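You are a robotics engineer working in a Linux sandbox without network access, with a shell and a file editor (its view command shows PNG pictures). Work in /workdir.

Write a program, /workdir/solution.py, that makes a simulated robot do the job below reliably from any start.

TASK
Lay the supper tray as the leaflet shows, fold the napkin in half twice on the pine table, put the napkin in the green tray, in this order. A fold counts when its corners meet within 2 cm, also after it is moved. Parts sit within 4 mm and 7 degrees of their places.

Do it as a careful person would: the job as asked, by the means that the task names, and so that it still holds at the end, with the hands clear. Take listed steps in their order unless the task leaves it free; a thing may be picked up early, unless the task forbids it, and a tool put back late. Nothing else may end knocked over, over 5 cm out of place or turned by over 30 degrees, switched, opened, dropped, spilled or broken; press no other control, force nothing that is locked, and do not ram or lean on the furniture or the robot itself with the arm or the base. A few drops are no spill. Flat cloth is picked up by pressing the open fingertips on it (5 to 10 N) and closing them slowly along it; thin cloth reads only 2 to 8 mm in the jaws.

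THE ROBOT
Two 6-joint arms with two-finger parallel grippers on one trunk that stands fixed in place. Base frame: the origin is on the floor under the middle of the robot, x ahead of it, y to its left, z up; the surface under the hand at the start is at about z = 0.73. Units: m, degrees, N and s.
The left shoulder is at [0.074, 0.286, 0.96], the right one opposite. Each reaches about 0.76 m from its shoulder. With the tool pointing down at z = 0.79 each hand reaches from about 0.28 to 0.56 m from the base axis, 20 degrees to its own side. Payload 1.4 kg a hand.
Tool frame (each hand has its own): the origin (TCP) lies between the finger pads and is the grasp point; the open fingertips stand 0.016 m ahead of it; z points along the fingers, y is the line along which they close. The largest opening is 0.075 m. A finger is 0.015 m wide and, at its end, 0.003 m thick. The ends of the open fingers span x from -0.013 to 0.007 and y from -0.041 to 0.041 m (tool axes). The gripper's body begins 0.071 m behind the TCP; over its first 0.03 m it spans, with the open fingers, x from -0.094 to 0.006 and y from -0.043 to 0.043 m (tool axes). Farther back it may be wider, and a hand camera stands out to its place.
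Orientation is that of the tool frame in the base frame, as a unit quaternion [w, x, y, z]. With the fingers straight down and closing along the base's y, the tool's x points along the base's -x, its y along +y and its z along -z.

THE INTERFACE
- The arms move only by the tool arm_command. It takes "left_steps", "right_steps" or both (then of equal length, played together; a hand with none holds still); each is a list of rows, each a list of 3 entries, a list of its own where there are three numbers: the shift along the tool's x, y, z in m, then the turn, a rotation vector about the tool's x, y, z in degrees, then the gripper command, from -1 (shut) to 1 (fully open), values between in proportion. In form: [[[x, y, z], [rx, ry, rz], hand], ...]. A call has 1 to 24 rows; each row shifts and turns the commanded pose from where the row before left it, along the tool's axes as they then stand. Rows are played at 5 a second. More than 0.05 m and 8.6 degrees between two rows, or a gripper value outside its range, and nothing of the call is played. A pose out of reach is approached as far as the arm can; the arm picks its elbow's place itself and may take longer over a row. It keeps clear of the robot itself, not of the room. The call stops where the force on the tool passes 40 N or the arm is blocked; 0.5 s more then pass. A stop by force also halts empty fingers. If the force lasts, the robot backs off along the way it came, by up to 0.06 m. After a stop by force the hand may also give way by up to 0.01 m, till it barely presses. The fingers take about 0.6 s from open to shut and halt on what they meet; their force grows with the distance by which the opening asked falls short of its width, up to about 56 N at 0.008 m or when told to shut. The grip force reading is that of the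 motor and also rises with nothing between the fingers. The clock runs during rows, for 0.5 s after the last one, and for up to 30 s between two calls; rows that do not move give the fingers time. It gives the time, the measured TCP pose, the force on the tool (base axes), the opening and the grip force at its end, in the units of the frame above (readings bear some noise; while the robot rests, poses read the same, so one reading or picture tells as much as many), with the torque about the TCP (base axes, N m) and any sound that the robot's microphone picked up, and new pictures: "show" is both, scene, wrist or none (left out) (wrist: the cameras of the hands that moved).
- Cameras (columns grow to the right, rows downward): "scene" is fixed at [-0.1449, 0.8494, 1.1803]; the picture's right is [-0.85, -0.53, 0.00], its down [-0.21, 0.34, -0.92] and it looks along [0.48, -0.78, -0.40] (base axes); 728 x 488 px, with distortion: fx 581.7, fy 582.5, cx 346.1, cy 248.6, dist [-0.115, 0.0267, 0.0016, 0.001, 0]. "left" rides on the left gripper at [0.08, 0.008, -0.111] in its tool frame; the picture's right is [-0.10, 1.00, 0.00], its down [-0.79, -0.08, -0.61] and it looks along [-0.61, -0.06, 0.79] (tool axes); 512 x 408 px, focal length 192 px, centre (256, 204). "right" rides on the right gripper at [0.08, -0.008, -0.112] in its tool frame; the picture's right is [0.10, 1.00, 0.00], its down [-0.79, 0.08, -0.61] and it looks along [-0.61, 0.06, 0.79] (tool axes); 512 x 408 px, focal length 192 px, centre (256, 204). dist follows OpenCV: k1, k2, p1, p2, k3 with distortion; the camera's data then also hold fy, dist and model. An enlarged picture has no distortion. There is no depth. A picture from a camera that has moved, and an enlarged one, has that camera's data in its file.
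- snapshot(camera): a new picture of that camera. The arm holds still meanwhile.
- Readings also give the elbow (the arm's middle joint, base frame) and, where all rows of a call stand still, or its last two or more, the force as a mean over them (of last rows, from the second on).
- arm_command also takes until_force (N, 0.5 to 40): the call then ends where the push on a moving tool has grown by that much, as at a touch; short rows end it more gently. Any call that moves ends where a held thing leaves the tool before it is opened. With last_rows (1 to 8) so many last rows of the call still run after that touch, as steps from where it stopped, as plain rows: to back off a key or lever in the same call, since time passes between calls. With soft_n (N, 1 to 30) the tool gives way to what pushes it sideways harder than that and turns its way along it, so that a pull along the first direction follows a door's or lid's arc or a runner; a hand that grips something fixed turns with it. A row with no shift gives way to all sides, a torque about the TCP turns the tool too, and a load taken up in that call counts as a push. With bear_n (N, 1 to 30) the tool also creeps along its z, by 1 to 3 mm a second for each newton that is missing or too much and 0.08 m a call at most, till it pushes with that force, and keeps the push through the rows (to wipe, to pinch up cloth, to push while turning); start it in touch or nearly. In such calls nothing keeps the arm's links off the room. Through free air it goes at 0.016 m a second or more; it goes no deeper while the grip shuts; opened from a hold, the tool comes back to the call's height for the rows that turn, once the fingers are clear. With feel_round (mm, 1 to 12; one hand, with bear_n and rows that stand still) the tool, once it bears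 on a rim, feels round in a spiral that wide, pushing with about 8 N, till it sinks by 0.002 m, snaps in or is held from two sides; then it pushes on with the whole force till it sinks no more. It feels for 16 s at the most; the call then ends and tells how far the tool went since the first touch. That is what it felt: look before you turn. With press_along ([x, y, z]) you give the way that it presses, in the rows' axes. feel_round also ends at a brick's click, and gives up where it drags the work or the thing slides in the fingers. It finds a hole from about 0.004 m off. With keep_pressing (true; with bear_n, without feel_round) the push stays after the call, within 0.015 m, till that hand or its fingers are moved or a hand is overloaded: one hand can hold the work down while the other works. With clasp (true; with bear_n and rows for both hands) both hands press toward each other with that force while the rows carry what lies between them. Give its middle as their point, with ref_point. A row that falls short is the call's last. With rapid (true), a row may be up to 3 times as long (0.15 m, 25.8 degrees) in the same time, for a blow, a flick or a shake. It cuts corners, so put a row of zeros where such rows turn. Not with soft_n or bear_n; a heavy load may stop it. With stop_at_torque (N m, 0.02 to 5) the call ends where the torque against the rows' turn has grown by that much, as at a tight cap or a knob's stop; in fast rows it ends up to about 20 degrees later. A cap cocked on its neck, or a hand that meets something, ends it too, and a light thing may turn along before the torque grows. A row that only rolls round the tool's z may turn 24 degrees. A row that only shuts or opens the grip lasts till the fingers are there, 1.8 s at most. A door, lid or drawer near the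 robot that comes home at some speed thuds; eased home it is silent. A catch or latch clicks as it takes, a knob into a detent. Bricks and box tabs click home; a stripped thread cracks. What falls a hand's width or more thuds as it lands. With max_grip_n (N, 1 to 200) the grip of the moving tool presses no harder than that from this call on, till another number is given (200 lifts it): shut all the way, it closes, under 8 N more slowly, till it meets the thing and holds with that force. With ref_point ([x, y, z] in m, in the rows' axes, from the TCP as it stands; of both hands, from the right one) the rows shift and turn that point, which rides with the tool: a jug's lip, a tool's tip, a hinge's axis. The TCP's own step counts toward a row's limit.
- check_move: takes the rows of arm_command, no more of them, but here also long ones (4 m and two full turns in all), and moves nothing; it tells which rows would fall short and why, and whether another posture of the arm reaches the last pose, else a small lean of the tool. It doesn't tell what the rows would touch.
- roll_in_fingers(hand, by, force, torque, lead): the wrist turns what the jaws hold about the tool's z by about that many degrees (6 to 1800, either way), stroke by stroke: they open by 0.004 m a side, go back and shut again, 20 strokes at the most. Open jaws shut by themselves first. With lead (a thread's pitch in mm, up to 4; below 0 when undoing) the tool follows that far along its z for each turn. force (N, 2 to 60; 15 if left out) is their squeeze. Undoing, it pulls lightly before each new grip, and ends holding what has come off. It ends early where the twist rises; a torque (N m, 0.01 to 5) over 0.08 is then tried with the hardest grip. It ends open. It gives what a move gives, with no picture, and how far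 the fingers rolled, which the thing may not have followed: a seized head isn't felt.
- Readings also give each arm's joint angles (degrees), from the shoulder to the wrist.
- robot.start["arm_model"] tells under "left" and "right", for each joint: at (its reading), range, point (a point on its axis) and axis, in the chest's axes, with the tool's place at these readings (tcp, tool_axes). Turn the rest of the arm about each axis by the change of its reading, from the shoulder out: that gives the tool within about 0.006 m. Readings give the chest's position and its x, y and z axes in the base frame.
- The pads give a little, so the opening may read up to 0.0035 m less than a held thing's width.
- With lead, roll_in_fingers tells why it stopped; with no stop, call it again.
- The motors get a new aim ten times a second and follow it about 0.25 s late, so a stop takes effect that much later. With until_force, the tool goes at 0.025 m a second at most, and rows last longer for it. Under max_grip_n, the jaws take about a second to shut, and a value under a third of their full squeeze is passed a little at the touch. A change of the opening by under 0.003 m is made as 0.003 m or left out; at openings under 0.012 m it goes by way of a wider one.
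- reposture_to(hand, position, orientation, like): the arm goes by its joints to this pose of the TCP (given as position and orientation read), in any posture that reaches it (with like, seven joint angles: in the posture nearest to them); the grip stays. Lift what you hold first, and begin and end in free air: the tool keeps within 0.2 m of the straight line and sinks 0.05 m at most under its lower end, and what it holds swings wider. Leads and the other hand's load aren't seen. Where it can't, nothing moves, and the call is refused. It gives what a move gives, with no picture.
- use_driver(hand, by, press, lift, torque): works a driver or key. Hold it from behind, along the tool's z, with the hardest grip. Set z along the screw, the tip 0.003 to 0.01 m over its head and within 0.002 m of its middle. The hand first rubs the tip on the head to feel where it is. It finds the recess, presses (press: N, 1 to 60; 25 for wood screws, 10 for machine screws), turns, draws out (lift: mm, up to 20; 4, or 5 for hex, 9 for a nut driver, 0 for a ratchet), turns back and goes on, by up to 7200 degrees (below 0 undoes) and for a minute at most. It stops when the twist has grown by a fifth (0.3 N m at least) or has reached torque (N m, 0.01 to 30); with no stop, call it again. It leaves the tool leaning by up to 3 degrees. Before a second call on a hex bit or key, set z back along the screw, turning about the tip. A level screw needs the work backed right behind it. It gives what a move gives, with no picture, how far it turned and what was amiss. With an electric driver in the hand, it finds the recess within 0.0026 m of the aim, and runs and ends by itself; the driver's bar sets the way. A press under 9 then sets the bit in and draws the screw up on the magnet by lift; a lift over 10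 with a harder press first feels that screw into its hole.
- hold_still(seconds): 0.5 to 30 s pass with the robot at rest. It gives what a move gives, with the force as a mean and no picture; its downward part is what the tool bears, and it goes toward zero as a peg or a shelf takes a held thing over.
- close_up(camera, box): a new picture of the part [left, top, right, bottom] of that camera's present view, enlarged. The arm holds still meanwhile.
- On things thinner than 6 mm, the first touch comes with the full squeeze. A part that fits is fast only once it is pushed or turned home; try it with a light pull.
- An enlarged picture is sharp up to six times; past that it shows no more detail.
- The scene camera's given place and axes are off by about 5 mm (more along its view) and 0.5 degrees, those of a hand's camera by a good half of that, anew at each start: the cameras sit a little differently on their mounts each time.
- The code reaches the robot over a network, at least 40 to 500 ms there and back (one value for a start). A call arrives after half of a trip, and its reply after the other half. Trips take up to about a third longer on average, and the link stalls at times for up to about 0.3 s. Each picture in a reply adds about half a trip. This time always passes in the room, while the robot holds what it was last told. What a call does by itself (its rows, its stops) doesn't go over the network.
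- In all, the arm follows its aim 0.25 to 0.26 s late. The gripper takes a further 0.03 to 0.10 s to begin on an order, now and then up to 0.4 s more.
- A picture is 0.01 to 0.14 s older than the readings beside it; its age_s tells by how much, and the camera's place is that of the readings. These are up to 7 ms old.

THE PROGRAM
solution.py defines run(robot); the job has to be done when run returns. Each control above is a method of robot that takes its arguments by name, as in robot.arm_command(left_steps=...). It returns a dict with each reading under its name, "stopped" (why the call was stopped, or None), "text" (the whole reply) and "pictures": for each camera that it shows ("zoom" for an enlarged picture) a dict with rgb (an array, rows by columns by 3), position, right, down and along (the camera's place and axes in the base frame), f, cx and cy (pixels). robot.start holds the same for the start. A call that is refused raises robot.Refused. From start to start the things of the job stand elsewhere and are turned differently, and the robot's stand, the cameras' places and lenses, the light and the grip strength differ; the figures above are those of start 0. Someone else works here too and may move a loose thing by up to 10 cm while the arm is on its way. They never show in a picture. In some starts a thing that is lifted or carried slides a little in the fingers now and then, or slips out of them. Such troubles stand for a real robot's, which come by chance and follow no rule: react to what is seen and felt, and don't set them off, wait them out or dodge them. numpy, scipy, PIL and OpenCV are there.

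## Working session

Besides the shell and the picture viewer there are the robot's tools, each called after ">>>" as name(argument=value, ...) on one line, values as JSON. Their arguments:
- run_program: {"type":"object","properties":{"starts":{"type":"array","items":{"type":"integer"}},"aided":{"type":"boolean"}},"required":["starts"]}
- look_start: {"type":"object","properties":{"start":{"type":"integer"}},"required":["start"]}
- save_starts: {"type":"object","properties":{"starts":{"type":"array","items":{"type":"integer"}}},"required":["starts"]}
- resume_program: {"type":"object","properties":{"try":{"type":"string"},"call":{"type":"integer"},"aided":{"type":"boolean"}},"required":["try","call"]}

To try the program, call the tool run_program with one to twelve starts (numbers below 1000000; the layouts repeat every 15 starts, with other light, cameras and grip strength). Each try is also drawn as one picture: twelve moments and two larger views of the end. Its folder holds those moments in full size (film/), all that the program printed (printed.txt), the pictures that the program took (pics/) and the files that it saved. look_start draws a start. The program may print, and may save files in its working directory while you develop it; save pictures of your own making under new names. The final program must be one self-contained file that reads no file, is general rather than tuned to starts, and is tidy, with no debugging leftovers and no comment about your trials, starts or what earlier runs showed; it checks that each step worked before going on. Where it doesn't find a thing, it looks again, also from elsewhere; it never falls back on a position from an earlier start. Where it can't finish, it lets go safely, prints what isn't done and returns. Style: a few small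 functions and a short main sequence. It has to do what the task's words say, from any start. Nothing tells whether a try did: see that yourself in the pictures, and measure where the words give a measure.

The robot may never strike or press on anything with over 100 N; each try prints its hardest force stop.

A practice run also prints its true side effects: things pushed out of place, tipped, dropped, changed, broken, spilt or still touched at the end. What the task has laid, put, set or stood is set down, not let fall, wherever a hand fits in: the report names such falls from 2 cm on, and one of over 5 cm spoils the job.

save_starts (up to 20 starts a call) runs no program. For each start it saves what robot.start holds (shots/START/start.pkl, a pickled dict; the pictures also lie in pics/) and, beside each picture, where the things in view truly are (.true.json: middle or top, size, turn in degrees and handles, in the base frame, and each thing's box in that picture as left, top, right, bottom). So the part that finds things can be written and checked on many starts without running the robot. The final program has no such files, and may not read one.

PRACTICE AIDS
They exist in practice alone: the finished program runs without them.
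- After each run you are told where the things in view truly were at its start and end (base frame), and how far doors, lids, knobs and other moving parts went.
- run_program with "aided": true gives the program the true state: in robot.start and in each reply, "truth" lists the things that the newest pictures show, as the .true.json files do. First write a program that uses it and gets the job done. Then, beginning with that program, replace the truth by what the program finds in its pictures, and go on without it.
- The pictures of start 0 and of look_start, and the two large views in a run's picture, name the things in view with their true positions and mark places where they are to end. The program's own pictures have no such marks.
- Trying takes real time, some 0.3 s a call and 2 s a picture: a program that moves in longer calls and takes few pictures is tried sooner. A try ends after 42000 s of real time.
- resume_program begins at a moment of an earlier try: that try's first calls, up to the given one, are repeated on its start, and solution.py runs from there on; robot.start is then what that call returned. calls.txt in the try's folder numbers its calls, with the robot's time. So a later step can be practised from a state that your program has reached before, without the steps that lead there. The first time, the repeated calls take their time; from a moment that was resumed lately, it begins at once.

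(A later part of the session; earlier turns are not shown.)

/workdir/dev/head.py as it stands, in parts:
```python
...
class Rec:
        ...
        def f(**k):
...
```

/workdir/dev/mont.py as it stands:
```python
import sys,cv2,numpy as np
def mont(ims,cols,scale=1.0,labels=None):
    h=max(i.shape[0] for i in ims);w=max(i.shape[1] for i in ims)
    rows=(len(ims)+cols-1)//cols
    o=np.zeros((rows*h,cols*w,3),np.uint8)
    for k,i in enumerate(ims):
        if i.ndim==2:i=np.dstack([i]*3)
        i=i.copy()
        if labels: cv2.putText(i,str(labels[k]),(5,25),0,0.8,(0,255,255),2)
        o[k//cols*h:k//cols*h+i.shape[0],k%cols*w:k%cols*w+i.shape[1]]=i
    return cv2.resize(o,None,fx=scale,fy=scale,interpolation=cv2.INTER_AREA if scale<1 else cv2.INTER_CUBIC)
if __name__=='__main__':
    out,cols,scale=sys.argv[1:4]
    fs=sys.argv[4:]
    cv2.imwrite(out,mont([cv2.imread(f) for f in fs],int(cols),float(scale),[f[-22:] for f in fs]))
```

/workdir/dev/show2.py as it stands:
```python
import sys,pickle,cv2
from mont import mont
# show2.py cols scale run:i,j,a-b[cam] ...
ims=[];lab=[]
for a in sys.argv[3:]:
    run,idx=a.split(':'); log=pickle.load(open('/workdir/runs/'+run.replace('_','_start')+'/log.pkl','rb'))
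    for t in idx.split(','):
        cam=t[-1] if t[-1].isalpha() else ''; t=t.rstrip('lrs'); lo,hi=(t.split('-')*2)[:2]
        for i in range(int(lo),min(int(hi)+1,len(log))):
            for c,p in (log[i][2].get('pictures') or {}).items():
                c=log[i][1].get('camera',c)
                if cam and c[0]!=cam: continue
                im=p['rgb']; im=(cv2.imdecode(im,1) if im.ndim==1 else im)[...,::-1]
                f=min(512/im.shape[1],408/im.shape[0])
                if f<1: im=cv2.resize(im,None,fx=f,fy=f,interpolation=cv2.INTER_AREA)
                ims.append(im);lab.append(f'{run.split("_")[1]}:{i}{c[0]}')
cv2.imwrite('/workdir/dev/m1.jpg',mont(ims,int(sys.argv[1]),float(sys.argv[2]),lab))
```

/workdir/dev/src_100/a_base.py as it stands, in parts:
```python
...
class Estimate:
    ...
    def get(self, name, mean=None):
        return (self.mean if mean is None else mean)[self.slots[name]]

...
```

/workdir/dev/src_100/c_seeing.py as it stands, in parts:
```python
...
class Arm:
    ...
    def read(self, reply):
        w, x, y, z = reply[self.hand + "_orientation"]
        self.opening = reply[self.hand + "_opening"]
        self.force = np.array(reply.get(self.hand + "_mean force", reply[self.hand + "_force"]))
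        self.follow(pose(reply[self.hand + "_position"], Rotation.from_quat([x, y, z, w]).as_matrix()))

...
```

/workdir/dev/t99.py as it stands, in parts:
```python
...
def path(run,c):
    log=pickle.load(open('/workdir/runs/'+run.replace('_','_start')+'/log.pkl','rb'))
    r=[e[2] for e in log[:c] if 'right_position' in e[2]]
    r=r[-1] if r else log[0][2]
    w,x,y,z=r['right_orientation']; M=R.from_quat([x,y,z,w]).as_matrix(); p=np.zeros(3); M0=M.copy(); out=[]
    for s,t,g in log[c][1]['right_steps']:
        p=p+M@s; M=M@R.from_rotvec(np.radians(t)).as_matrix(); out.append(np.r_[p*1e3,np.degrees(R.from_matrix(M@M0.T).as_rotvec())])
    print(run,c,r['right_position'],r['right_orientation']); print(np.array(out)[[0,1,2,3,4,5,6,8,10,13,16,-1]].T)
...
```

```bash
cd /workdir/dev && sed -n '/FINAL/,/napkin FOLD1/p' ../runs/105_start422/out.txt | grep -v "reaching\|fit " | cut -c1-170 | tail -42; grep -n "NOTE spread\|napkin seen" ../runs/105_start422/out.txt | cut -c1-150; python3 show2.py 4 0.75 105_422:210-225
```

```text
FINAL   ERR rice bowl est-true [ 0.4 -0.8  0.9] true-place [ 0.5  0.  -0.2] tilt 0.6 0 yaw -0.0 97.0
FINAL   ERR relish dish est-true [-0.6 -0.4  1.4] true-place [ 1.   2.  -0.2] tilt 0.3 0 yaw -0.0 89.0
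FINAL   ERR tea cup est-true [0.  0.3 0.2] true-place [-0.   1.   0.3] tilt 0.9 0 yaw -0.0 96.0
FINAL   ERR first chopstick est-true [ 0.8  0.4 -0.7] true-place [ 1. -1.  0.] tilt 0.7 0 yaw -1.4 89.0
FINAL   ERR second chopstick est-true [ 0.1  0.2 -0.8] true-place [1. 0. 0.] tilt 0.7 0 yaw -0.2 90.0

   NOTE strip [ 0.2   -0.134] 6
#213 t=228.5 {'show': 'wrist'}  l12 [0.316 0.094 1.029] F[-0.8, 1.7, 0.1] o=74.6 g=0 r12 [ 0.314 -0.204  1.025] F[-0.7, -0.6, -1.1] o=74.6 g=0
   corners [[620, 156], [302, 113], [342, -201], [659, -165]] [1, 1, 1, 1]
  napkin seen [[0.663, -0.168, 0.731], [0.626, 0.15, 0.731], [0.308, 0.111, 0.731], [0.346, -0.197, 0.743]] 0.744 1.0
   NOTE spread [-1.  0. -0.] gain 0 slack 5 [1, 2] 
#214 t=233.3 {'show': 'wrist'}  l16 [0.461 0.116 0.801] F[0.3, -0.6, 0.2] o=48.7 g=0 r16 [ 0.504 -0.165  0.799] F[-1.1, 0.0, 0.5] o=49.7 g=0
   side left -166 156
   side right -165 160
#215 t=234.6 {'max_grip_n': 200}  l2 [0.458 0.108 0.768] F[-0.9, 0.8, 1.1] o=48.7 g=0 r2 [ 0.502 -0.161  0.772] F[2.9, 2.0, -0.6] o=49.7 g=0
   NOTE above [-0.  0.  1.] [ 3. -0.  4.]
#216 t=236.9   l6 [0.46  0.106 0.746] F[1.3, 0.5, 9.3] o=48.5 g=0 r6 [ 0.5   -0.161  0.747] F[1.6, 1.1, 8.5] o=48.5 g=0
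   drift press [ 1.8 -1.2  0.9][-0.1 -0.2 -0.1] [ 0.4 -0.4  1.5][0.1 0.2 0.1]
#217 t=244.7   l6 [0.457 0.106 0.746] F[-1.2, 0.1, 9.2] o=17.8 g=0 r6 [ 0.499 -0.163  0.747] F[-1.0, -0.9, 8.4] o=17.5 g=0
  napkin gathered [[0.644, -0.175, 0.731], [0.611, 0.146, 0.731], [0.327, 0.117, 0.731], [0.362, -0.197, 0.742]] 0.747 0.91
   drift ease [-1.7 -1.6 -0.1][-0.1  0.4  0.1] [-0.9 -1.5  0.2][-0.6  0.3 -0.1]
#218 t=246.1   l4 [0.458 0.106 0.752] F[0.8, -1.0, -0.9] o=17.8 g=0 r4 [ 0.499 -0.164  0.753] F[-1.2, -1.3, -0.5] o=17.8 g=0
#219 t=246.9   l1 [0.458 0.106 0.755] F[0.8, 0.0, -1.4] o=17.8 g=0 r1 [ 0.499 -0.163  0.755] F[0.4, 1.0, -0.6] o=17.8 g=0
   steer [ 0.7 -0.1  0.9] [0.2 0.8 0.2]
#220 t=248.9 {'show': 'wrist'}  l3 [0.458 0.107 0.757] F[-0.1, 0.1, -0.5] o=1.9 g=58 r3 [ 0.5   -0.162  0.758] F[0.0, 1.4, -0.6] o=1.7 g=58
   HELD [1.9, 1.7] [11.9, 12.4]
  napkin pinched [[0.642, -0.172, 0.731], [0.599, 0.149, 0.731], [0.337, 0.121, 0.731], [0.359, -0.197, 0.731]] 0.759 0.87
   side left -132 137
   side right -144 140
   NOTE strip run 9
#221 t=253.8   l20 [0.617 0.014 0.912] F[-3.8, 2.9, 0.1] o=1.9 g=58 r20 [ 0.649 -0.258  0.92 ] F[-2.6, -0.1, -1.5] o=1.7 g=58
#222 t=257.9   l17 [ 0.427 -0.012  0.759] F[1.6, -0.7, 1.1] o=1.9 g=58 r17 [ 0.462 -0.278  0.76 ] F[-3.4, -0.6, 0.9] o=1.7 g=58
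#223 t=259.2   l1 [ 0.425 -0.011  0.758] F[0.8, -0.4, 0.2] o=15.8 g=0 r1 [ 0.462 -0.276  0.762] F[0.7, -0.3, -1.2] o=15.6 g=0
#224 t=261.0   l6 [ 0.422 -0.009  0.828] F[1.4, -1.7, -0.5] o=15.8 g=0 r6 [ 0.462 -0.276  0.836] F[0.6, -0.8, -0.5] o=15.6 g=0
#225 t=264.6 {'show': 'wrist'}  l15 [0.315 0.095 1.027] F[0.4, 0.0, 0.0] o=74.9 g=0 r15 [ 0.316 -0.201  1.027] F[0.4, -0.5, 0.1] o=74.6 g=0
   corners [[572, 37], [417, 26], [451, -297], [606, -287]] [1, 1, 1, 1]
  napkin seen [[0.609, -0.29, 0.731], [0.575, 0.031, 0.731], [0.528, 0.043, 0.732], [0.605, -0.269, 0.731]] 0.757 0.53
  napkin FOLD1 [[0.609, -0.29, 0.731], [0.575, 0.031, 0.731], [0.528, 0.043, 0.732], [0.605, -0.269, 0.731]] 0.757 0.53
231:  napkin seen [[0.628, -0.159, 0.731], [0.611, 0.164, 0.732], [0.297, 0.149, 0.75], [0.314, -0.163, 0.755]] 0.764 0.98
232:   NOTE spread [ 22. -27.   4.] gain 105 slack 15 [0, 2] 
251:  napkin seen [[0.652, -0.176, 0.731], [0.625, 0.142, 0.731], [0.307, 0.116, 0.731], [0.335, -0.197, 0.748]] 0.748 1.0
252:   NOTE spread [6. 2. 2.] gain 7 slack 6 [0, 2] 
269:  napkin seen [[0.663, -0.168, 0.731], [0.626, 0.15, 0.731], [0.308, 0.111, 0.731], [0.346, -0.197, 0.743]] 0.744 1.0
270:   NOTE spread [-1. -0.  0.] gain 0 slack 4 [1, 2] 
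461:  napkin seen [[0.663, -0.168, 0.731], [0.626, 0.15, 0.731], [0.308, 0.111, 0.731], [0.346, -0.197, 0.743]] 0.744 1.0
462:   NOTE spread [-1.  0. -0.] gain 0 slack 5 [1, 2] 
514:  napkin seen [[0.609, -0.29, 0.731], [0.575, 0.031, 0.731], [0.528, 0.043, 0.732], [0.605, -0.269, 0.731]] 0.757 0.53
652:  napkin seen [[0.615, -0.273, 0.731], [0.623, -0.306, 0.731], [0.587, -0.326, 0.734], [0.606, -0.258, 0.731]] 0.754 0.3
```

View /workdir/dev/m1.jpg

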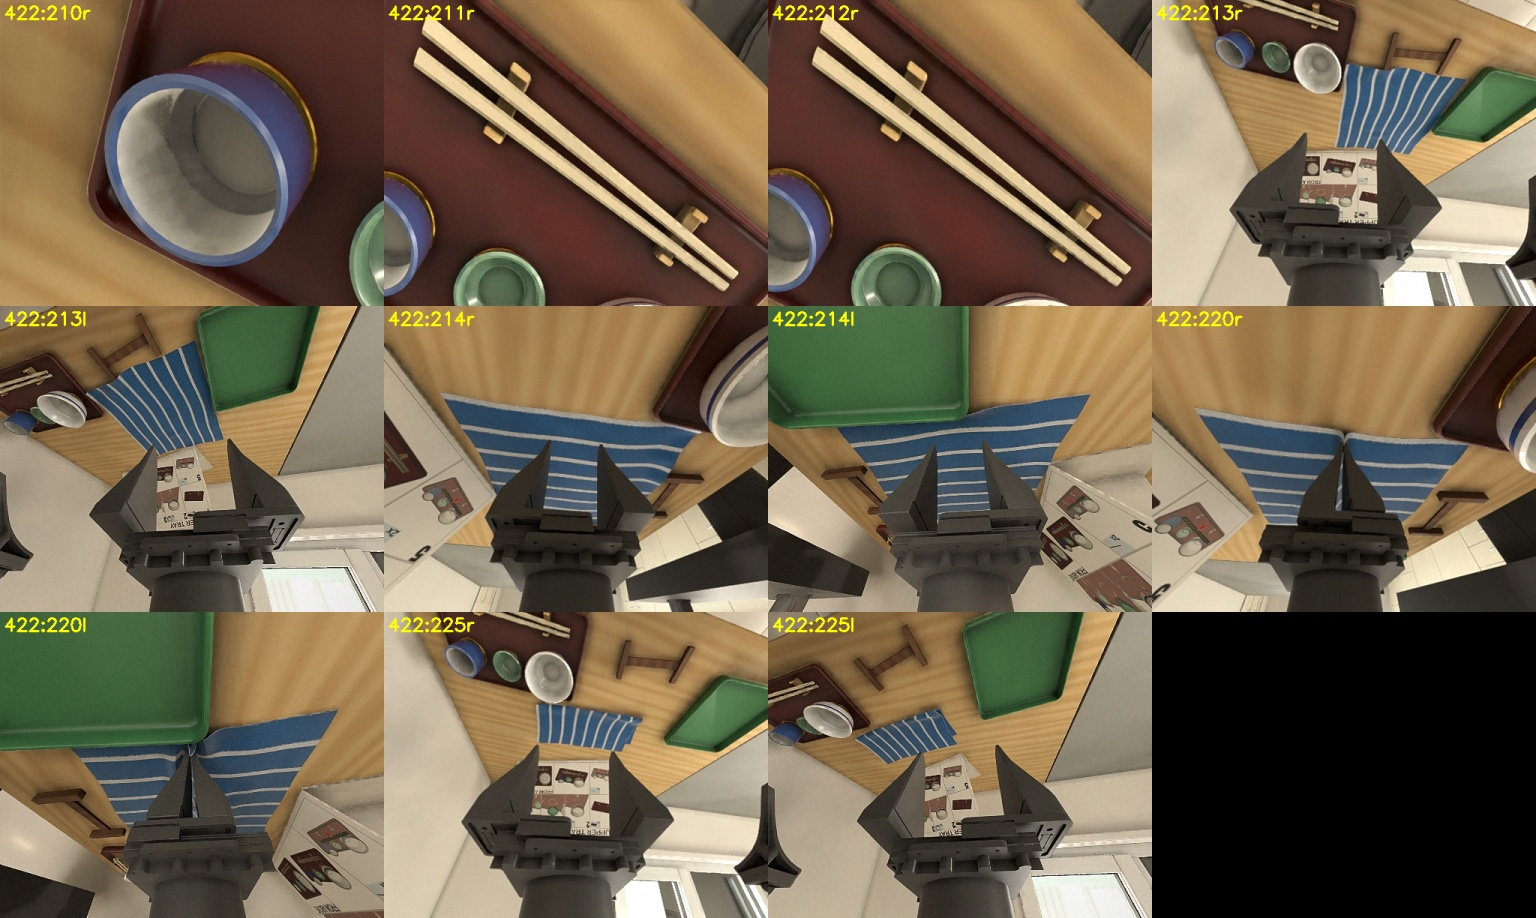

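```bash
cd /workdir/dev && cat > t150.py <<'EOF'
"""seen ends of the sides after the pinch, against fold 1's result"""
import sys,glob,re,numpy as np,os
A=np.array
for d in sorted(sum((glob.glob('/workdir/runs/%s_*'%r) for r in sys.argv[1:]),[])):
    if not os.path.exists(d+'/out.txt'): continue
    L=open(d+'/out.txt').read().splitlines(); get=lambda l:A(eval(l[l.index('[['):l.index(']]')+2]))*1e3
    P=[i for i,l in enumerate(L) if 'napkin pinched' in l]; F=[get(l) for l in L if 'napkin FOLD1' in l]
    for i in P:
        c=get(L[i]); s=[[int(x) for x in l.split()[2:]] for l in L[i+1:i+12] if l.startswith('   side')][:2]
        b=[[int(x) for x in l.split()[2:]] for l in L[:i] if l.startswith('   side')][-2:]
        if len(s)<2: continue
        out=''
        if i==P[-1] and F: f=F[0]; out='-> c2-c1 %s c3-c0 %s'%((f[2]-f[1])[:2].round().astype(int),(f[3]-f[0])[:2].round().astype(int))
        print(d[-12:].replace('_start','_'),'L%-2d'%(int(d[-3:])%15),'before',[y-x for x,y in b],'after',s,[y-x for x,y in s],'true',round(np.linalg.norm(c[1]-c[2])),round(np.linalg.norm(c[0]-c[3])),L[i].split()[-2],out or 'rejected')
EOF
python3 t150.py 079 089 098 100 105
```

```text
079_291 L6  before [323, 317] after [[-60, 124], [-142, 139]] [184, 281] true 267 277 0.757 rejected
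079_291 L6  before [319, 317] after [[-60, 124], [-143, 140]] [184, 283] true 270 279 0.752 rejected
079_291 L6  before [312, 314] after [[-63, 125], [-141, 140]] [188, 281] true 271 277 0.752 rejected
079_291 L6  before [317, 310] after [[-45, 154], [-145, 142]] [199, 287] true 264 285 0.753 rejected
079_291 L6  before [315, 316] after [[-59, 140], [-143, 138]] [199, 281] true 281 279 0.75 -> c2-c1 [-5  3] c3-c0 [-6  4]
079_292 L7  before [320, 320] after [[-147, 143], [-143, 139]] [290, 282] true 286 280 0.748 -> c2-c1 [-4  5] c3-c0 [-6  6]
079_294 L9  before [322, 320] after [[-143, 143], [-145, 138]] [286, 283] true 288 281 0.749 -> c2-c1 [-9  5] c3-c0 [-6  6]
079_295 L10 before [318, 314] after [[-61, 135], [-142, 134]] [196, 276] true 280 282 0.755 -> c2-c1 [-6  5] c3-c0 [-7 18]
079_296 L11 before [317, 322] after [[-146, 142], [-142, 138]] [288, 280] true 288 281 0.748 -> c2-c1 [-6  6] c3-c0 [-9  6]
079_299 L14 before [323, 320] after [[-147, 144], [-145, 139]] [291, 284] true 288 283 0.749 -> c2-c1 [-6  7] c3-c0 [-1  8]
079_304 L4  before [323, 319] after [[-154, 143], [-142, 141]] [297, 283] true 277 271 0.756 -> c2-c1 [-1  7] c3-c0 [-5 10]
079_309 L9  before [324, 319] after [[-146, 142], [-142, 137]] [288, 279] true 281 280 0.751 -> c2-c1 [-31  -7] c3-c0 [-6  7]
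079_310 L10 before [313, 317] after [[-86, 126], [-143, 134]] [212, 277] true 284 280 0.751 rejected
079_310 L10 before [312, 310] after [[-67, 129], [-141, 136]] [196, 277] true 285 277 0.751 rejected
079_310 L10 before [316, 312] after [[-87, 127], [-144, 133]] [214, 277] true 286 277 0.751 rejected
079_319 L4  before [328, 316] after [[-151, 143], [-144, 140]] [294, 284] true 278 280 0.755 -> c2-c1 [-12  -2] c3-c0 [-11   9]
079_334 L4  before [325, 324] after [[-150, 142], [-146, 141]] [292, 287] true 281 277 0.747 -> c2-c1 [-8  0] c3-c0 [-6  6]
089_335 L5  before [322, 326] after [[-144, 138], [-145, 137]] [282, 282] true 286 280 0.747 -> c2-c1 [-6  6] c3-c0 [-3  7]
089_336 L6  before [314, 321] after [[-49, 144], [-145, 139]] [193, 284] true 287 277 0.755 -> c2-c1 [-3  8] c3-c0 [-3  9]
089_337 L7  before [323, 327] after [[-147, 145], [-145, 140]] [292, 285] true 287 280 0.748 -> c2-c1 [-5  4] c3-c0 [-6  6]
089_338 L8  before [320, 322] after [[-146, 142], [-145, 140]] [288, 285] true 287 281 0.749 -> c2-c1 [-5  9] c3-c0 [1 8]
089_339 L9  before [323, 322] after [[-148, 142], [-143, 140]] [290, 283] true 285 282 0.746 -> c2-c1 [-3  7] c3-c0 [-5 11]
089_340 L10 before [325, 321] after [[-86, 139], [-147, 136]] [225, 283] true 290 281 0.748 -> c2-c1 [-7  7] c3-c0 [-3 10]
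089_341 L11 before [320, 324] after [[-146, 143], [-146, 142]] [289, 288] true 287 283 0.749 -> c2-c1 [-6  6] c3-c0 [-6  6]
089_342 L12 before [322, 322] after [[-147, 143], [-147, 139]] [290, 286] true 288 281 0.752 -> c2-c1 [-2  9] c3-c0 [1 9]
089_343 L13 before [322, 323] after [[-146, 142], [-145, 140]] [288, 285] true 286 279 0.748 -> c2-c1 [-5  7] c3-c0 [0 7]
089_344 L14 before [328, 324] after [[-148, 144], [-146, 139]] [292, 285] true 287 283 0.749 -> c2-c1 [-2  6] c3-c0 [-4  7]
089_345 L0  before [326, 324] after [[-148, 144], [-143, 142]] [292, 285] true 287 280 0.747 -> c2-c1 [1 6] c3-c0 [-2  8]
089_346 L1  before [322, 326] after [[-144, 145], [-147, 141]] [289, 288] true 286 280 0.75 -> c2-c1 [-6  8] c3-c0 [1 8]
098_347 L2  before [323, 326] after [[-147, 140], [-145, 139]] [287, 284] true 284 278 0.752 -> c2-c1 [-15   7] c3-c0 [-6  9]
098_348 L3  before [322, 322] after [[-143, 143], [-145, 141]] [286, 286] true 283 281 0.755 -> c2-c1 [-17  16] c3-c0 [-2 16]
098_349 L4  before [332, 321] after [[-155, 144], [-146, 138]] [299, 284] true 281 281 0.75 -> c2-c1 [-11   3] c3-c0 [-3 12]
098_350 L5  before [321, 324] after [[-144, 138], [-147, 137]] [282, 284] true 285 282 0.75 -> c2-c1 [-7  8] c3-c0 [-1  7]
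098_351 L6  before [330, 317] after [[-71, 140], [-146, 140]] [211, 286] true 280 276 0.754 -> c2-c1 [-2  6] c3-c0 [-5  6]
098_353 L8  before [322, 323] after [[-146, 142], [-146, 138]] [288, 284] true 286 280 0.747 -> c2-c1 [-3  7] c3-c0 [-3  6]
098_355 L10 before [321, 323] after [[-81, 150], [-147, 136]] [231, 283] true 286 282 0.752 rejected
098_355 L10 before [326, 322] after [[-73, 140], [-152, 138]] [213, 290] true 286 283 0.751 -> c2-c1 [-10   5] c3-c0 [-1  9]
098_357 L12 before [320, 324] after [[-148, 144], [-145, 141]] [292, 286] true 287 281 0.748 -> c2-c1 [-3  7] c3-c0 [-4  7]
098_362 L2  before [321, 327] after [[-147, 141], [-141, 134]] [288, 275] true 285 265 0.75 -> c2-c1 [-7 10] c3-c0 [ 3 13]
098_363 L3  before [324, 322] after [[-147, 145], [-145, 141]] [292, 286] true 287 280 0.749 -> c2-c1 [-4  8] c3-c0 [-4  8]
098_364 L4  before [323, 329] after [[-149, 144], [-149, 138]] [293, 287] true 282 279 0.753 -> c2-c1 [-6  2] c3-c0 [-1  6]
098_379 L4  before [324, 330] after [[-114, 145], [-149, 140]] [259, 289] true 245 283 0.754 -> c2-c1 [-16   8] c3-c0 [-2 16]
100_395 L5  before [320, 324] after [[-146, 140], [-145, 140]] [286, 285] true 286 282 0.752 -> c2-c1 [-6  8] c3-c0 [-4  8]
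100_396 L6  before [328, 321] after [[-142, 142], [-144, 139]] [284, 283] true 280 274 0.749 -> c2-c1 [-2  6] c3-c0 [-5  6]
100_397 L7  before [324, 323] after [[-147, 143], [-143, 139]] [290, 282] true 285 281 0.747 -> c2-c1 [-4  5] c3-c0 [-5  6]
100_398 L8  before [320, 323] after [[-147, 143], [-144, 141]] [290, 285] true 287 281 0.747 -> c2-c1 [-4  6] c3-c0 [-2  7]
100_399 L9  before [325, 323] after [[-147, 141], [-144, 138]] [288, 282] true 284 281 0.753 -> c2-c1 [-2  5] c3-c0 [-2  6]
100_400 L10 before [322, 321] after [[-87, 142], [-146, 137]] [229, 283] true 287 282 0.751 -> c2-c1 [-1  7] c3-c0 [-1  7]
100_401 L11 before [319, 325] after [[-145, 143], [-144, 140]] [288, 284] true 285 280 0.747 -> c2-c1 [-3  6] c3-c0 [0 6]
100_402 L12 before [322, 324] after [[-145, 145], [-147, 141]] [290, 288] true 285 281 0.748 -> c2-c1 [0 5] c3-c0 [-5  6]
100_403 L13 before [320, 321] after [[-149, 142], [-145, 140]] [291, 285] true 287 281 0.748 -> c2-c1 [-3  7] c3-c0 [-3  7]
100_404 L14 before [331, 321] after [[-148, 148], [-146, 139]] [296, 285] true 288 283 0.747 -> c2-c1 [-7  7] c3-c0 [-2  8]
100_405 L0  before [325, 325] after [[-147, 143], [-145, 141]] [290, 286] true 285 282 0.749 -> c2-c1 [2 6] c3-c0 [-3  6]
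100_406 L1  before [322, 324] after [[-147, 140], [-144, 142]] [287, 286] true 283 282 0.752 -> c2-c1 [-7  9] c3-c0 [-4  8]
105_422 L2  before [322, 325] after [[-132, 137], [-144, 140]] [269, 284] true 263 284 0.759 -> c2-c1 [-47  12] c3-c0 [-4 21]
105_427 L7  before [323, 322] after [[-145, 145], [-146, 141]] [290, 287] true 283 282 0.747 -> c2-c1 [-5  4] c3-c0 [-6  5]
105_432 L12 before [327, 325] after [[-148, 144], [-147, 140]] [292, 287] true 288 281 0.748 -> c2-c1 [-3  7] c3-c0 [-5  7]
105_433 L13 before [318, 322] after [[-145, 141], [-145, 139]] [286, 284] true 285 279 0.747 -> c2-c1 [-2  7] c3-c0 [1 8]
105_434 L14 before [325, 322] after [[-148, 144], [-143, 137]] [292, 280] true 288 280 0.75 -> c2-c1 [-6  7] c3-c0 [-3  7]
105_435 L0  before [327, 327] after [[-149, 143], [-145, 142]] [292, 287] true 287 284 0.752 -> c2-c1 [0 6] c3-c0 [-2  6]
105_436 L1  before [318, 325] after [[-144, 144], [-145, 141]] [288, 286] true 285 281 0.751 -> c2-c1 [-6  8] c3-c0 [-2  7]
105_437 L2  before [323, 323] after [[-148, 142], [-143, 141]] [290, 284] true 286 277 0.751 -> c2-c1 [1 3] c3-c0 [-3  2]
105_439 L4  before [317, 321] after [[-149, 144], [-146, 143]] [293, 289] true 285 276 0.749 -> c2-c1 [-1  2] c3-c0 [-6  6]
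105_440 L5  before [322, 324] after [[-144, 140], [-145, 139]] [284, 284] true 287 280 0.746 -> c2-c1 [-8  6] c3-c0 [-5  7]
105_442 L7  before [324, 320] after [[-146, 144], [-146, 140]] [290, 286] true 285 282 0.747 -> c2-c1 [-1  6] c3-c0 [-2  7]
105_457 L7  before [322, 325] after [[-147, 142], [-146, 141]] [289, 287] true 285 282 0.75 -> c2-c1 [-7  6] c3-c0 [-6  8]
```

```bash
cd /workdir/dev && sed -n 73,180p ../src/g_laying.py; sed -n 402,460p ../runs/105_start457/out.txt | cut -c1-160; grep -h "NOTE squeeze" ../runs/10[05]_*/out.txt | tr '\n' ';'; grep -h "FINAL.*chopstick" ../runs/10[05]_*/out.txt ../runs/098_*/out.txt | cut -c12-120 | awk '{$1=$1};1' | sort | awk -F'true-place' '{print substr($1,1,6) $2}' | cut -c1-50 | paste - - - 
```

```text
def set_down(arm, name, hold, nudge):
    """Carry a thing to its place, see how it lies in the fingers, and lower it till it all but touches."""
    estimate = arm.estimate
    points = np.r_[hand_points(arm.opening), apply(np.linalg.inv(hold), BODIES[name])]
    path = plan_way(arm, arm.tool(), place_of(estimate, name) @ hold, points, (0.026, 0.045, 0.08), name)
    move({arm: path[:1]}, step=0.008)
    move({arm: path[1:]}, step=0.02)
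    for heights in ([0.02, 0.015], [0.011, 0.007, 0.003, 0]):
        view = look(arm)
        if not holding(arm):
            raise Failed(f"the {name} slipped out of the fingers")
        if "tray" not in view.trays and find_tray(view, "tray", False):
            return set_down(arm, name, hold, nudge)
        if measure(arm, name, arm.tool() @ np.linalg.inv(hold)):
            hold = np.linalg.inv(estimate.where(name)) @ arm.tool()
        TRACE("error", arm, name)  # DEV
        for height in heights:
            steer({arm: place_of(estimate, name) @ pose((0, nudge, height)) @ hold})
    TRACE("picture", arm, name)  # DEV
    grip([arm], max(OPENINGS[name][2], arm.opening + 0.0033), 2)
    steer({arm: shifted(arm.tool(), HOVER * UP)})


def let_go(arm):
    """Lower what the hand holds till it touches down, open the fingers and raise the hand."""
    if holding(arm):
        for _ in range(3):
            grip([arm], 0.0, 20, bear_n=3)
        grip([arm], min(WIDE, arm.opening + 0.012), 2)
    if arm.tool()[2, 3] < CLEAR:
        play({arm: [(shifted(arm.aim, height * UP), arm.asked) for height in np.linspace(0.01, 0.06, 6)]})


def offset_of(estimate, name):
    return np.linalg.inv(place_of(estimate, name)) @ estimate.where(name)


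def in_place(estimate, name, within, across=1.0):
    """Whether a thing sits on its place; of a chopstick's offset across its length only that share counts."""
    off = offset_of(estimate, name)
    TRACE("off", name, np.round(off[:3, 3] * 1e3, 1), round(lean_of(off), 1))  # DEV
    if name in VESSELS:    # a vessel that stands level near its ring stands in it
        return np.linalg.norm(off[:3, 3]) < 0.005 and lean_of(off) < 3.5
    return np.hypot(across * off[0, 3], off[1, 3]) < within and abs(yaw_of(off[:3, 0])) < 4


def lay(arm, name, seen=False, nudge=0.0):
    """Put a thing on its place, aiming to the left by the nudge, and try again till it is seen to sit there."""
    estimate = arm.estimate
    for tries in range(7):
        if not seen:
            search(arm, [name])
        if in_place(estimate, name, min(0.003 + 0.0003 * tries, 0.004)):
            return
        beside = name in STICKS and np.linalg.norm(offset_of(estimate, name)[:3, 3]) < 0.04
        opening = OPENINGS[name][2 if beside else 0]
        try:
            grip([arm], opening, 2)    # how near the hand may come to the robot's body depends on it
            take, put = plan_grip(arm, name, opening)
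            set_down(arm, name, put @ np.linalg.inv(take) @ pick_up(arm, name, take, opening), nudge)
            look(arm)
            seen = measure(arm, name, place_of(estimate, name))
        except Failed as trouble:
            print(f"Trying the {name} again: {trouble}")
            let_go(arm)
            seen = False
    raise Failed(f"the {name} is not in its place")


def square_sticks(arm):
    """Close the jaws loosely round both chopsticks, as laying the second one pushes the first aside."""
    middle = np.mean([place_of(arm.estimate, name) for name in STICKS], axis=0)
    apart = min(abs(difference(*map(arm.estimate.where, STICKS))[:3] @ middle[:3, 0]), 0.011)
    grip([arm], 0.034, 2)
    for roll in range(0, 26, 5):
        target = middle @ tips_at(np.array([0.0006, -0.005, -0.004 - 0.00015 * roll]), pointing(90, 0, roll))
        if allowed(arm, [shifted(target, (-0.003, 0, HOVER)), target], arm.asked):
            travel(arm, shifted(target, 0.03 * UP), arm.asked)
            look(arm)
            for height in (0.012, 0.005, 0, 0, 0):
                steer({arm: shifted(target, height * UP)})
                aside = abs(difference(arm.tool(), target)[:3] @ middle[:3, 0])
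                if not height and aside < 0.001:
                    break
            TRACE("NOTE squeeze", round(apart * 1e3, 1), round(aside * 1e3, 1))  # DEV
            grip([arm], apart + 0.0076 + aside, 3)
            TRACE("tips", arm)  # DEV
            grip([arm], 0.03, 2)
            return steer({arm: shifted(target, HOVER * UP)})


def misplaced(arm, within):
    """Look over the tray: the things that are not in their places."""
    estimate = arm.estimate
    travel(arm, estimate.where("tray") @ lookout(0.012, -0.007, 0.18, 25, 0), WIDE)
    look(arm)
    for name in [name for name in PLACES if not measure(arm, name, place_of(estimate, name))]:
        search(arm, [name])
    return [name for name in PLACES if not in_place(estimate, name, within)]


   ERR second chopstick est-true [ 1.   0.8 14.5] true-place [ 0. -2.  1.] tilt 0.9 1 yaw -0.0 90.0
#197 t=274.0   r2 [ 0.334 -0.302  0.762] F[-0.5, 0.2, 0.5] o=9.6 g=0
#198 t=276.4   r8 [ 0.333 -0.302  0.81 ] F[1.4, 0.6, -0.9] o=9.6 g=0
   steer [-1.2 -0.4 -1.4]
#199 snapshot {'camera': 'right'}
   fit r tray 63 57 57 0.09 arm [ 0.3 -0.1  0.1] [-0. -0.  0.] at [ 0.3844 -0.2864  0.73  ] [0.  0.  0.3]
#200 close_up {'camera': 'right', 'box': [226, 3, 292, 257]}
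   fit r second chopstick 70 70 70 0.07 arm [ 0. -0.  0.] [0. 0. 0.] at [ 0.333  -0.2888  0.7529] [-0.4  0.  -0.3]
   fit r second chopstick 24 24 24 0.0 arm [-0.  0. -0.] [-0. -0. -0.] at [ 0.333  -0.2888  0.7529] [-0.4  0.  -0.3]
   off second chopstick [-1.4 -2.1 -0.1] 0.4
#201 t=279.2   r2 [ 0.333 -0.301  0.81 ] F[0.2, -1.3, -0.4] o=33.7 g=0
   way 0 0.5 0.0 0.012
#204 t=281.8   r5 [ 0.331 -0.288  0.795] F[1.5, 0.5, -1.1] o=33.7 g=0
#205 snapshot {'camera': 'right'}
   fit r tray 80 68 68 0.09 arm [-0.2 -0.3  0.4] [ 0.  0. -0.] at [ 0.3844 -0.2864  0.73  ] [0.  0.  0.3]
#206 t=283.9   r3 [ 0.33  -0.288  0.777] F[-0.5, -0.3, 0.1] o=33.7 g=0
   steer [-0.3  0.5  0.9]
#207 t=285.2   r2 [ 0.33  -0.288  0.768] F[-0.6, 0.0, 0.3] o=33.7 g=0
   steer [ 0.3  1.  -0.4]
#208 t=286.3   r1 [ 0.329 -0.289  0.764] F[-0.3, -0.8, -0.7] o=33.7 g=0
   steer [-1.1 -0.3 -0. ]
#209 t=287.3   r1 [ 0.328 -0.289  0.764] F[0.3, 0.2, 0.2] o=33.7 g=0
   steer [-1.4 -0.9 -0.5]
#210 t=288.4   r1 [ 0.331 -0.289  0.763] F[-1.0, -0.1, -0.2] o=33.7 g=0
   steer [ 0.8 -0.2 -1.1]
   NOTE squeeze 8.5 0.8
#211 t=289.9   r3 [ 0.331 -0.289  0.763] F[0.1, 0.9, -0.1] o=16.8 g=0
#212 close_up {'camera': 'right', 'box': [126, 70, 386, 278]}
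#213 t=291.8   r2 [ 0.332 -0.289  0.763] F[0.4, -0.6, 0.5] o=29.7 g=0
#214 t=294.2   r8 [ 0.328 -0.289  0.812] F[-0.1, 0.1, -0.9] o=29.7 g=0
   steer [-1.9 -0.2 -1.7]
   way 0 0.5 0.0 0.012
#216 t=297.7   r11 [ 0.396 -0.29   0.907] F[1.6, 0.9, 0.0] o=74.6 g=0
#217 snapshot {'camera': 'right'}
   fit r tray 104 98 98 0.11 arm [ 0.1  1.1 -0.4] [ 0.  -0.1  0. ] at [ 0.3844 -0.2864  0.73  ] [0.  0.  0.3]
   fit r green tray 52 52 52 0.1 arm [-0.2 -0.6  0.1] [ 0.2 -0.   0.1] at [0.4768 0.3031 0.73  ] [-0.   0.   1.2]
#218 close_up {'camera': 'right', 'box': [255, 126, 352, 214]}
   fit r rice bowl 42 42 42 0.06 arm [ 0.  0. -0.] [ 0. -0. -0.] at [ 0.4047 -0.21    0.7359] [0.5 0.2 0.4]
#219 close_up {'camera': 'right', 'box': [205, 101, 272, 168]}
   fit r relish dish 48 48 48 0.02 arm [ 0. -0. -0.] [ 0.  0. -0.] at [ 0.4131 -0.3035  0.7363] [ 0.4 -0.1  0.4]
#220 close_up {'camera': 'right', 'box': [131, 65, 220, 150]}
   fit r tea cup 77 77 77 0.18 arm [ 0. -0. -0.] [ 0. -0.  0.] at [ 0.4138 -0.3784  0.7353] [0.4 0.5 0.4]
#221 close_up {'camera': 'right', 'box': [185, 0, 368, 139]}
   fit r first chopstick 88 88 88 0.31 arm [0.1 0.  0.2] [-0.  0.  0.] at [ 0.326  -0.2876  0.752 ] [-0.4  0.  -0.9]
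   fit r first chopstick 24 24 24 0.08 arm [ 0. -0. -0.] [ 0.  0. -0.] at [ 0.326  -0.2877  0.752 ] [-0.4  0.  -0.9]
#222 close_up {'camera': 'right', 'box': [181, 0, 361, 146]}
   fit r second chopstick 88 88 85 0.21 arm [0.1 0.  0.1] [-0.  0. -0.] at [ 0.3338 -0.2887  0.7522] [-0.3  0.   0. ]
   fit r second chopstick 24 24 24 0.08 arm [-0.  0.  0.] [-0. -0.  0.] at [ 0.3338 -0.2887  0.7522] [-0.3  0.   0. ]
   off rice bowl [-1.7 -1.7  1.1] 0.6
   off relish dish [-1.4  0.7  1.5] 0.4
   off tea cup [-1.2  1.8  0.6] 0.7
   off first chopstick [ 2.6 -0.9 -0.9] 0.3
   off second chopstick [-0.6 -2.  -0.8] 0.3
FINAL   ERR rice bowl est-true [-0.1 -0.9  1.3] true-place [-1.5 -1.  -0.2] tilt 0.6 0 yaw -0.0 -167.0
FINAL   ERR relish dish est-true [-0.5 -0.3  1.8] true-place [-1.   1.  -0.2] tilt 0.4 0 yaw -0.0 63.0
FINAL   ERR tea cup est-true [ 0.1 -0.4  0.3] true-place [-1.   2.   0.3] tilt 0.7 0 yaw 0.0 7.0
FINAL   ERR first chopstick est-true [-1.4  0.1  0.1] true-place [ 4. -1. -1.] tilt 0.3 90 yaw -1.2 89.0
FINAL   ERR second chopstick est-true [ 0.4 -0.  -0.8] true-place [-1. -2.  0.] tilt 0.3 0 yaw -0.3 89.0

   NOTE squeeze 11.0 0.9;   NOTE squeeze 11.0 0.9;   NOTE squeeze 11.0 0.6;   NOTE squeeze 11.0 0.8;   NOTE squeeze 11.0 0.2;   NOTE squeeze 10.1 0.7;   NOTE squeeze 11.0 0.7;   NOTE squeeze 10.7 0.6;   NOTE squeeze 11.0 0.0;   NOTE squeeze 9.5 0.8;   NOTE squeeze 10.6 0.1;   NOTE squeeze 11.0 0.5;   NOTE squeeze 10.8 0.5;   NOTE squeeze 10.6 0.6;   NOTE squeeze 11.0 0.4;   NOTE squeeze 10.7 0.0;   NOTE squeeze 9.3 0.6;   NOTE squeeze 11.0 0.9;   NOTE squeeze 11.0 0.5;   NOTE squeeze 11.0 0.3;   NOTE squeeze 9.8 1.5;   NOTE squeeze 11.0 0.5;   NOTE squeeze 11.0 0.1;   NOTE squeeze 8.5 0.8;first  [ 0. -1. 0.] tilt 0.7 0 yaw 0.0 90.0	first  [1.5 1. 0. ] tilt 0.8 0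 yaw -0.1 90.0	first  [0. 1. 0.] tilt 0.7 0 yaw 0.1 90.0
first  [ 2. -2. 0.] tilt 0.6 0 yaw -0.5 90.0	first  [-1. 1. 0.] tilt 0.5 0 yaw -0.2 90.0	first  [0.5 1. 0. ] tilt 1.0 0 yaw 0.7 90.0
first  [-0.5 -1. 0. ] tilt 1.0 0 yaw 0.0 90.0	first  [ 1. -1. 0.] tilt 0.7 0 yaw -0.3 90.0	first  [ 1. -2. 0.] tilt 0.5 0 yaw -0.7 89.0
first  [1. 1. 0.] tilt 0.6 0 yaw -0.9 89.0	first  [1.5 0. 0. ] tilt 0.9 0 yaw 0.2 90.0	first  [1.5 0. 0. ] tilt 0.7 0 yaw -0.6 90.0
first  [-1. 1. 0.] tilt 0.4 0 yaw 0.2 90.0	first  [1.5 1. 0. ] tilt 1.0 0 yaw 0.1 90.0	first  [0. 0. 0.] tilt 0.6 0 yaw -0.5 90.0
first  [ 2. -2. 0.] tilt 0.4 0 yaw -1.8 88.0	first  [ 0.5 -1. 0. ] tilt 0.9 0 yaw 0.2 90.0	first  [ 1. -1. 0.] tilt 0.7 0 yaw -1.4 89.0
first  [-3. 0. 0.] tilt 0.6 0 yaw -0.0 90.0	first  [0.5 0. 0. ] tilt 0.9 0 yaw -0.2 90.0	first  [0. 0. 0.] tilt 0.7 0 yaw -0.0 90.0
first  [-2. 0. 0.] tilt 0.6 0 yaw 0.1 90.0	first  [0.5 0. 0. ] tilt 1.0 0 yaw -0.1 90.0	first  [1.5 1. 0. ] tilt 1.0 0 yaw 0.0 90.0
first  [-2. -1. 0.] tilt 0.7 0 yaw 0.1 90.0	first  [-0.5 -1. 0. ] tilt 0.8 0 yaw 0.1 90.0	first  [0. 0. 0.] tilt 0.6 0 yaw 0.0 90.0
first  [-1. 0. 0.] tilt 0.7 0 yaw 0.3 90.0	first  [ 2. -1. 0.] tilt 0.5 0 yaw -0.0 90.0	first  [-1. 1. 0.] tilt 0.4 0 yaw -0.2 90.0
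first  [3.5 0. 0. ] tilt 0.9 0 yaw -0.2 90.0	first  [1. 0. 0.] tilt 0.5 0 yaw 0.6 91.0	first  [-1. 0. 0.] tilt 0.6 0 yaw 0.2 90.0
first  [-0.5 -1. 0. ] tilt 0.9 0 yaw -0.4 90.0	first  [ 2. -1. 0.] tilt 0.7 0 yaw -0.0 90.0	first  [ 2.5 -1. 0. ] tilt 0.5 0 yaw -1.0 89.0
first  [ 0. -1. 0.] tilt 0.6 0 yaw -0.1 90.0	first  [ 4. -1. -1.] tilt 0.3 90 yaw -1.2 89.0	second [1. 0. 0.] tilt 0.7 0 yaw -0.2 90.0
second [-1. -1. 0.] tilt 0.7 0 yaw -0.3 90.0	second [-0. 0. 0.] tilt 0.6 0 yaw 0.2 90.0	second [-2. 0. 0.] tilt 0.9 0 yaw -0.4 90.0
second [-1. 0. 0.] tilt 0.6 0 yaw -0.2 90.0	second [-1. 0. 0.] tilt 0.5 0 yaw -0.2 90.0	second [-1. -2. 0.] tilt 0.3 0 yaw -0.3 89.0
second [-1. 0. 0.] tilt 0.6 0 yaw 0.1 90.0	second [-1. 0. 0.] tilt 0.7 0 yaw -0.1 90.0	second [-2. -1. 0.] tilt 0.6 0 yaw -0.2 90.0
second [1. 1. 0.] tilt 0.6 0 yaw 0.0 90.0	second [-2. 0. 0.] tilt 0.6 0 yaw -0.1 90.0	second [-2. 0. 0.] tilt 0.5 0 yaw -0.5 90.0
second [-2. -1. 0.] tilt 0.6 0 yaw -0.1 90.0	second [-1. -1. 0.] tilt 0.6 0 yaw -0.3 90.0	second [-2. -1. 0.] tilt 0.6 0 yaw -0.3 90.0
second [-0. 0. 0.] tilt 1.0 0 yaw -0.1 90.0	second [-1. -2. 0.] tilt 0.9 0 yaw -0.0 90.0	second [-2. 1. 0.] tilt 0.9 0 yaw -0.2 90.0
second [-1. -1. 0.] tilt 1.0 0 yaw -0.5 90.0	second [0. 1. 0.] tilt 0.7 0 yaw -0.1 90.0	second [-2. -1. 0.] tilt 0.7 0 yaw -0.6 89.0
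second [-1. -1. 0.] tilt 1.0 0 yaw -0.3 90.0	second [-1. 1. 0.] tilt 1.1 0 yaw 0.2 90.0	second [-3. -1. 0.] tilt 0.7 0 yaw -0.1 90.0
second [-3. -1. 0.] tilt 0.7 0 yaw 0.8 91.0	second [-1. -1. 0.] tilt 0.7 0 yaw -0.2 90.0	second [-1. -1. 0.] tilt 0.7 0 yaw -0.5 89.0
second [-2. 1. 0.] tilt 0.9 0 yaw -0.3 90.0	second [-2. -1. 0.] tilt 0.7 0 yaw 0.5 90.0	second [-4. 1. 0.] tilt 0.9 0 yaw 0.6 90.0
second [0. 0. 0.] tilt 0.7 0 yaw 0.1 90.0	second [-0. 0. 0.] tilt 0.4 0 yaw -0.7 89.0	second [-1. -1. 0.] tilt 0.9 0 yaw 0.5 90.0
second [1. 1. 0.] tilt 0.7 0 yaw 0.1 90.0	second [-1. 1. 0.] tilt 0.7 0 yaw 0.2 90.0	second [-1. 0. 0.] tilt 0.5 0 yaw -0.0 90.0
second [-1. 0. 0.] tilt 1.0 0 yaw -0.1 89.0		
```

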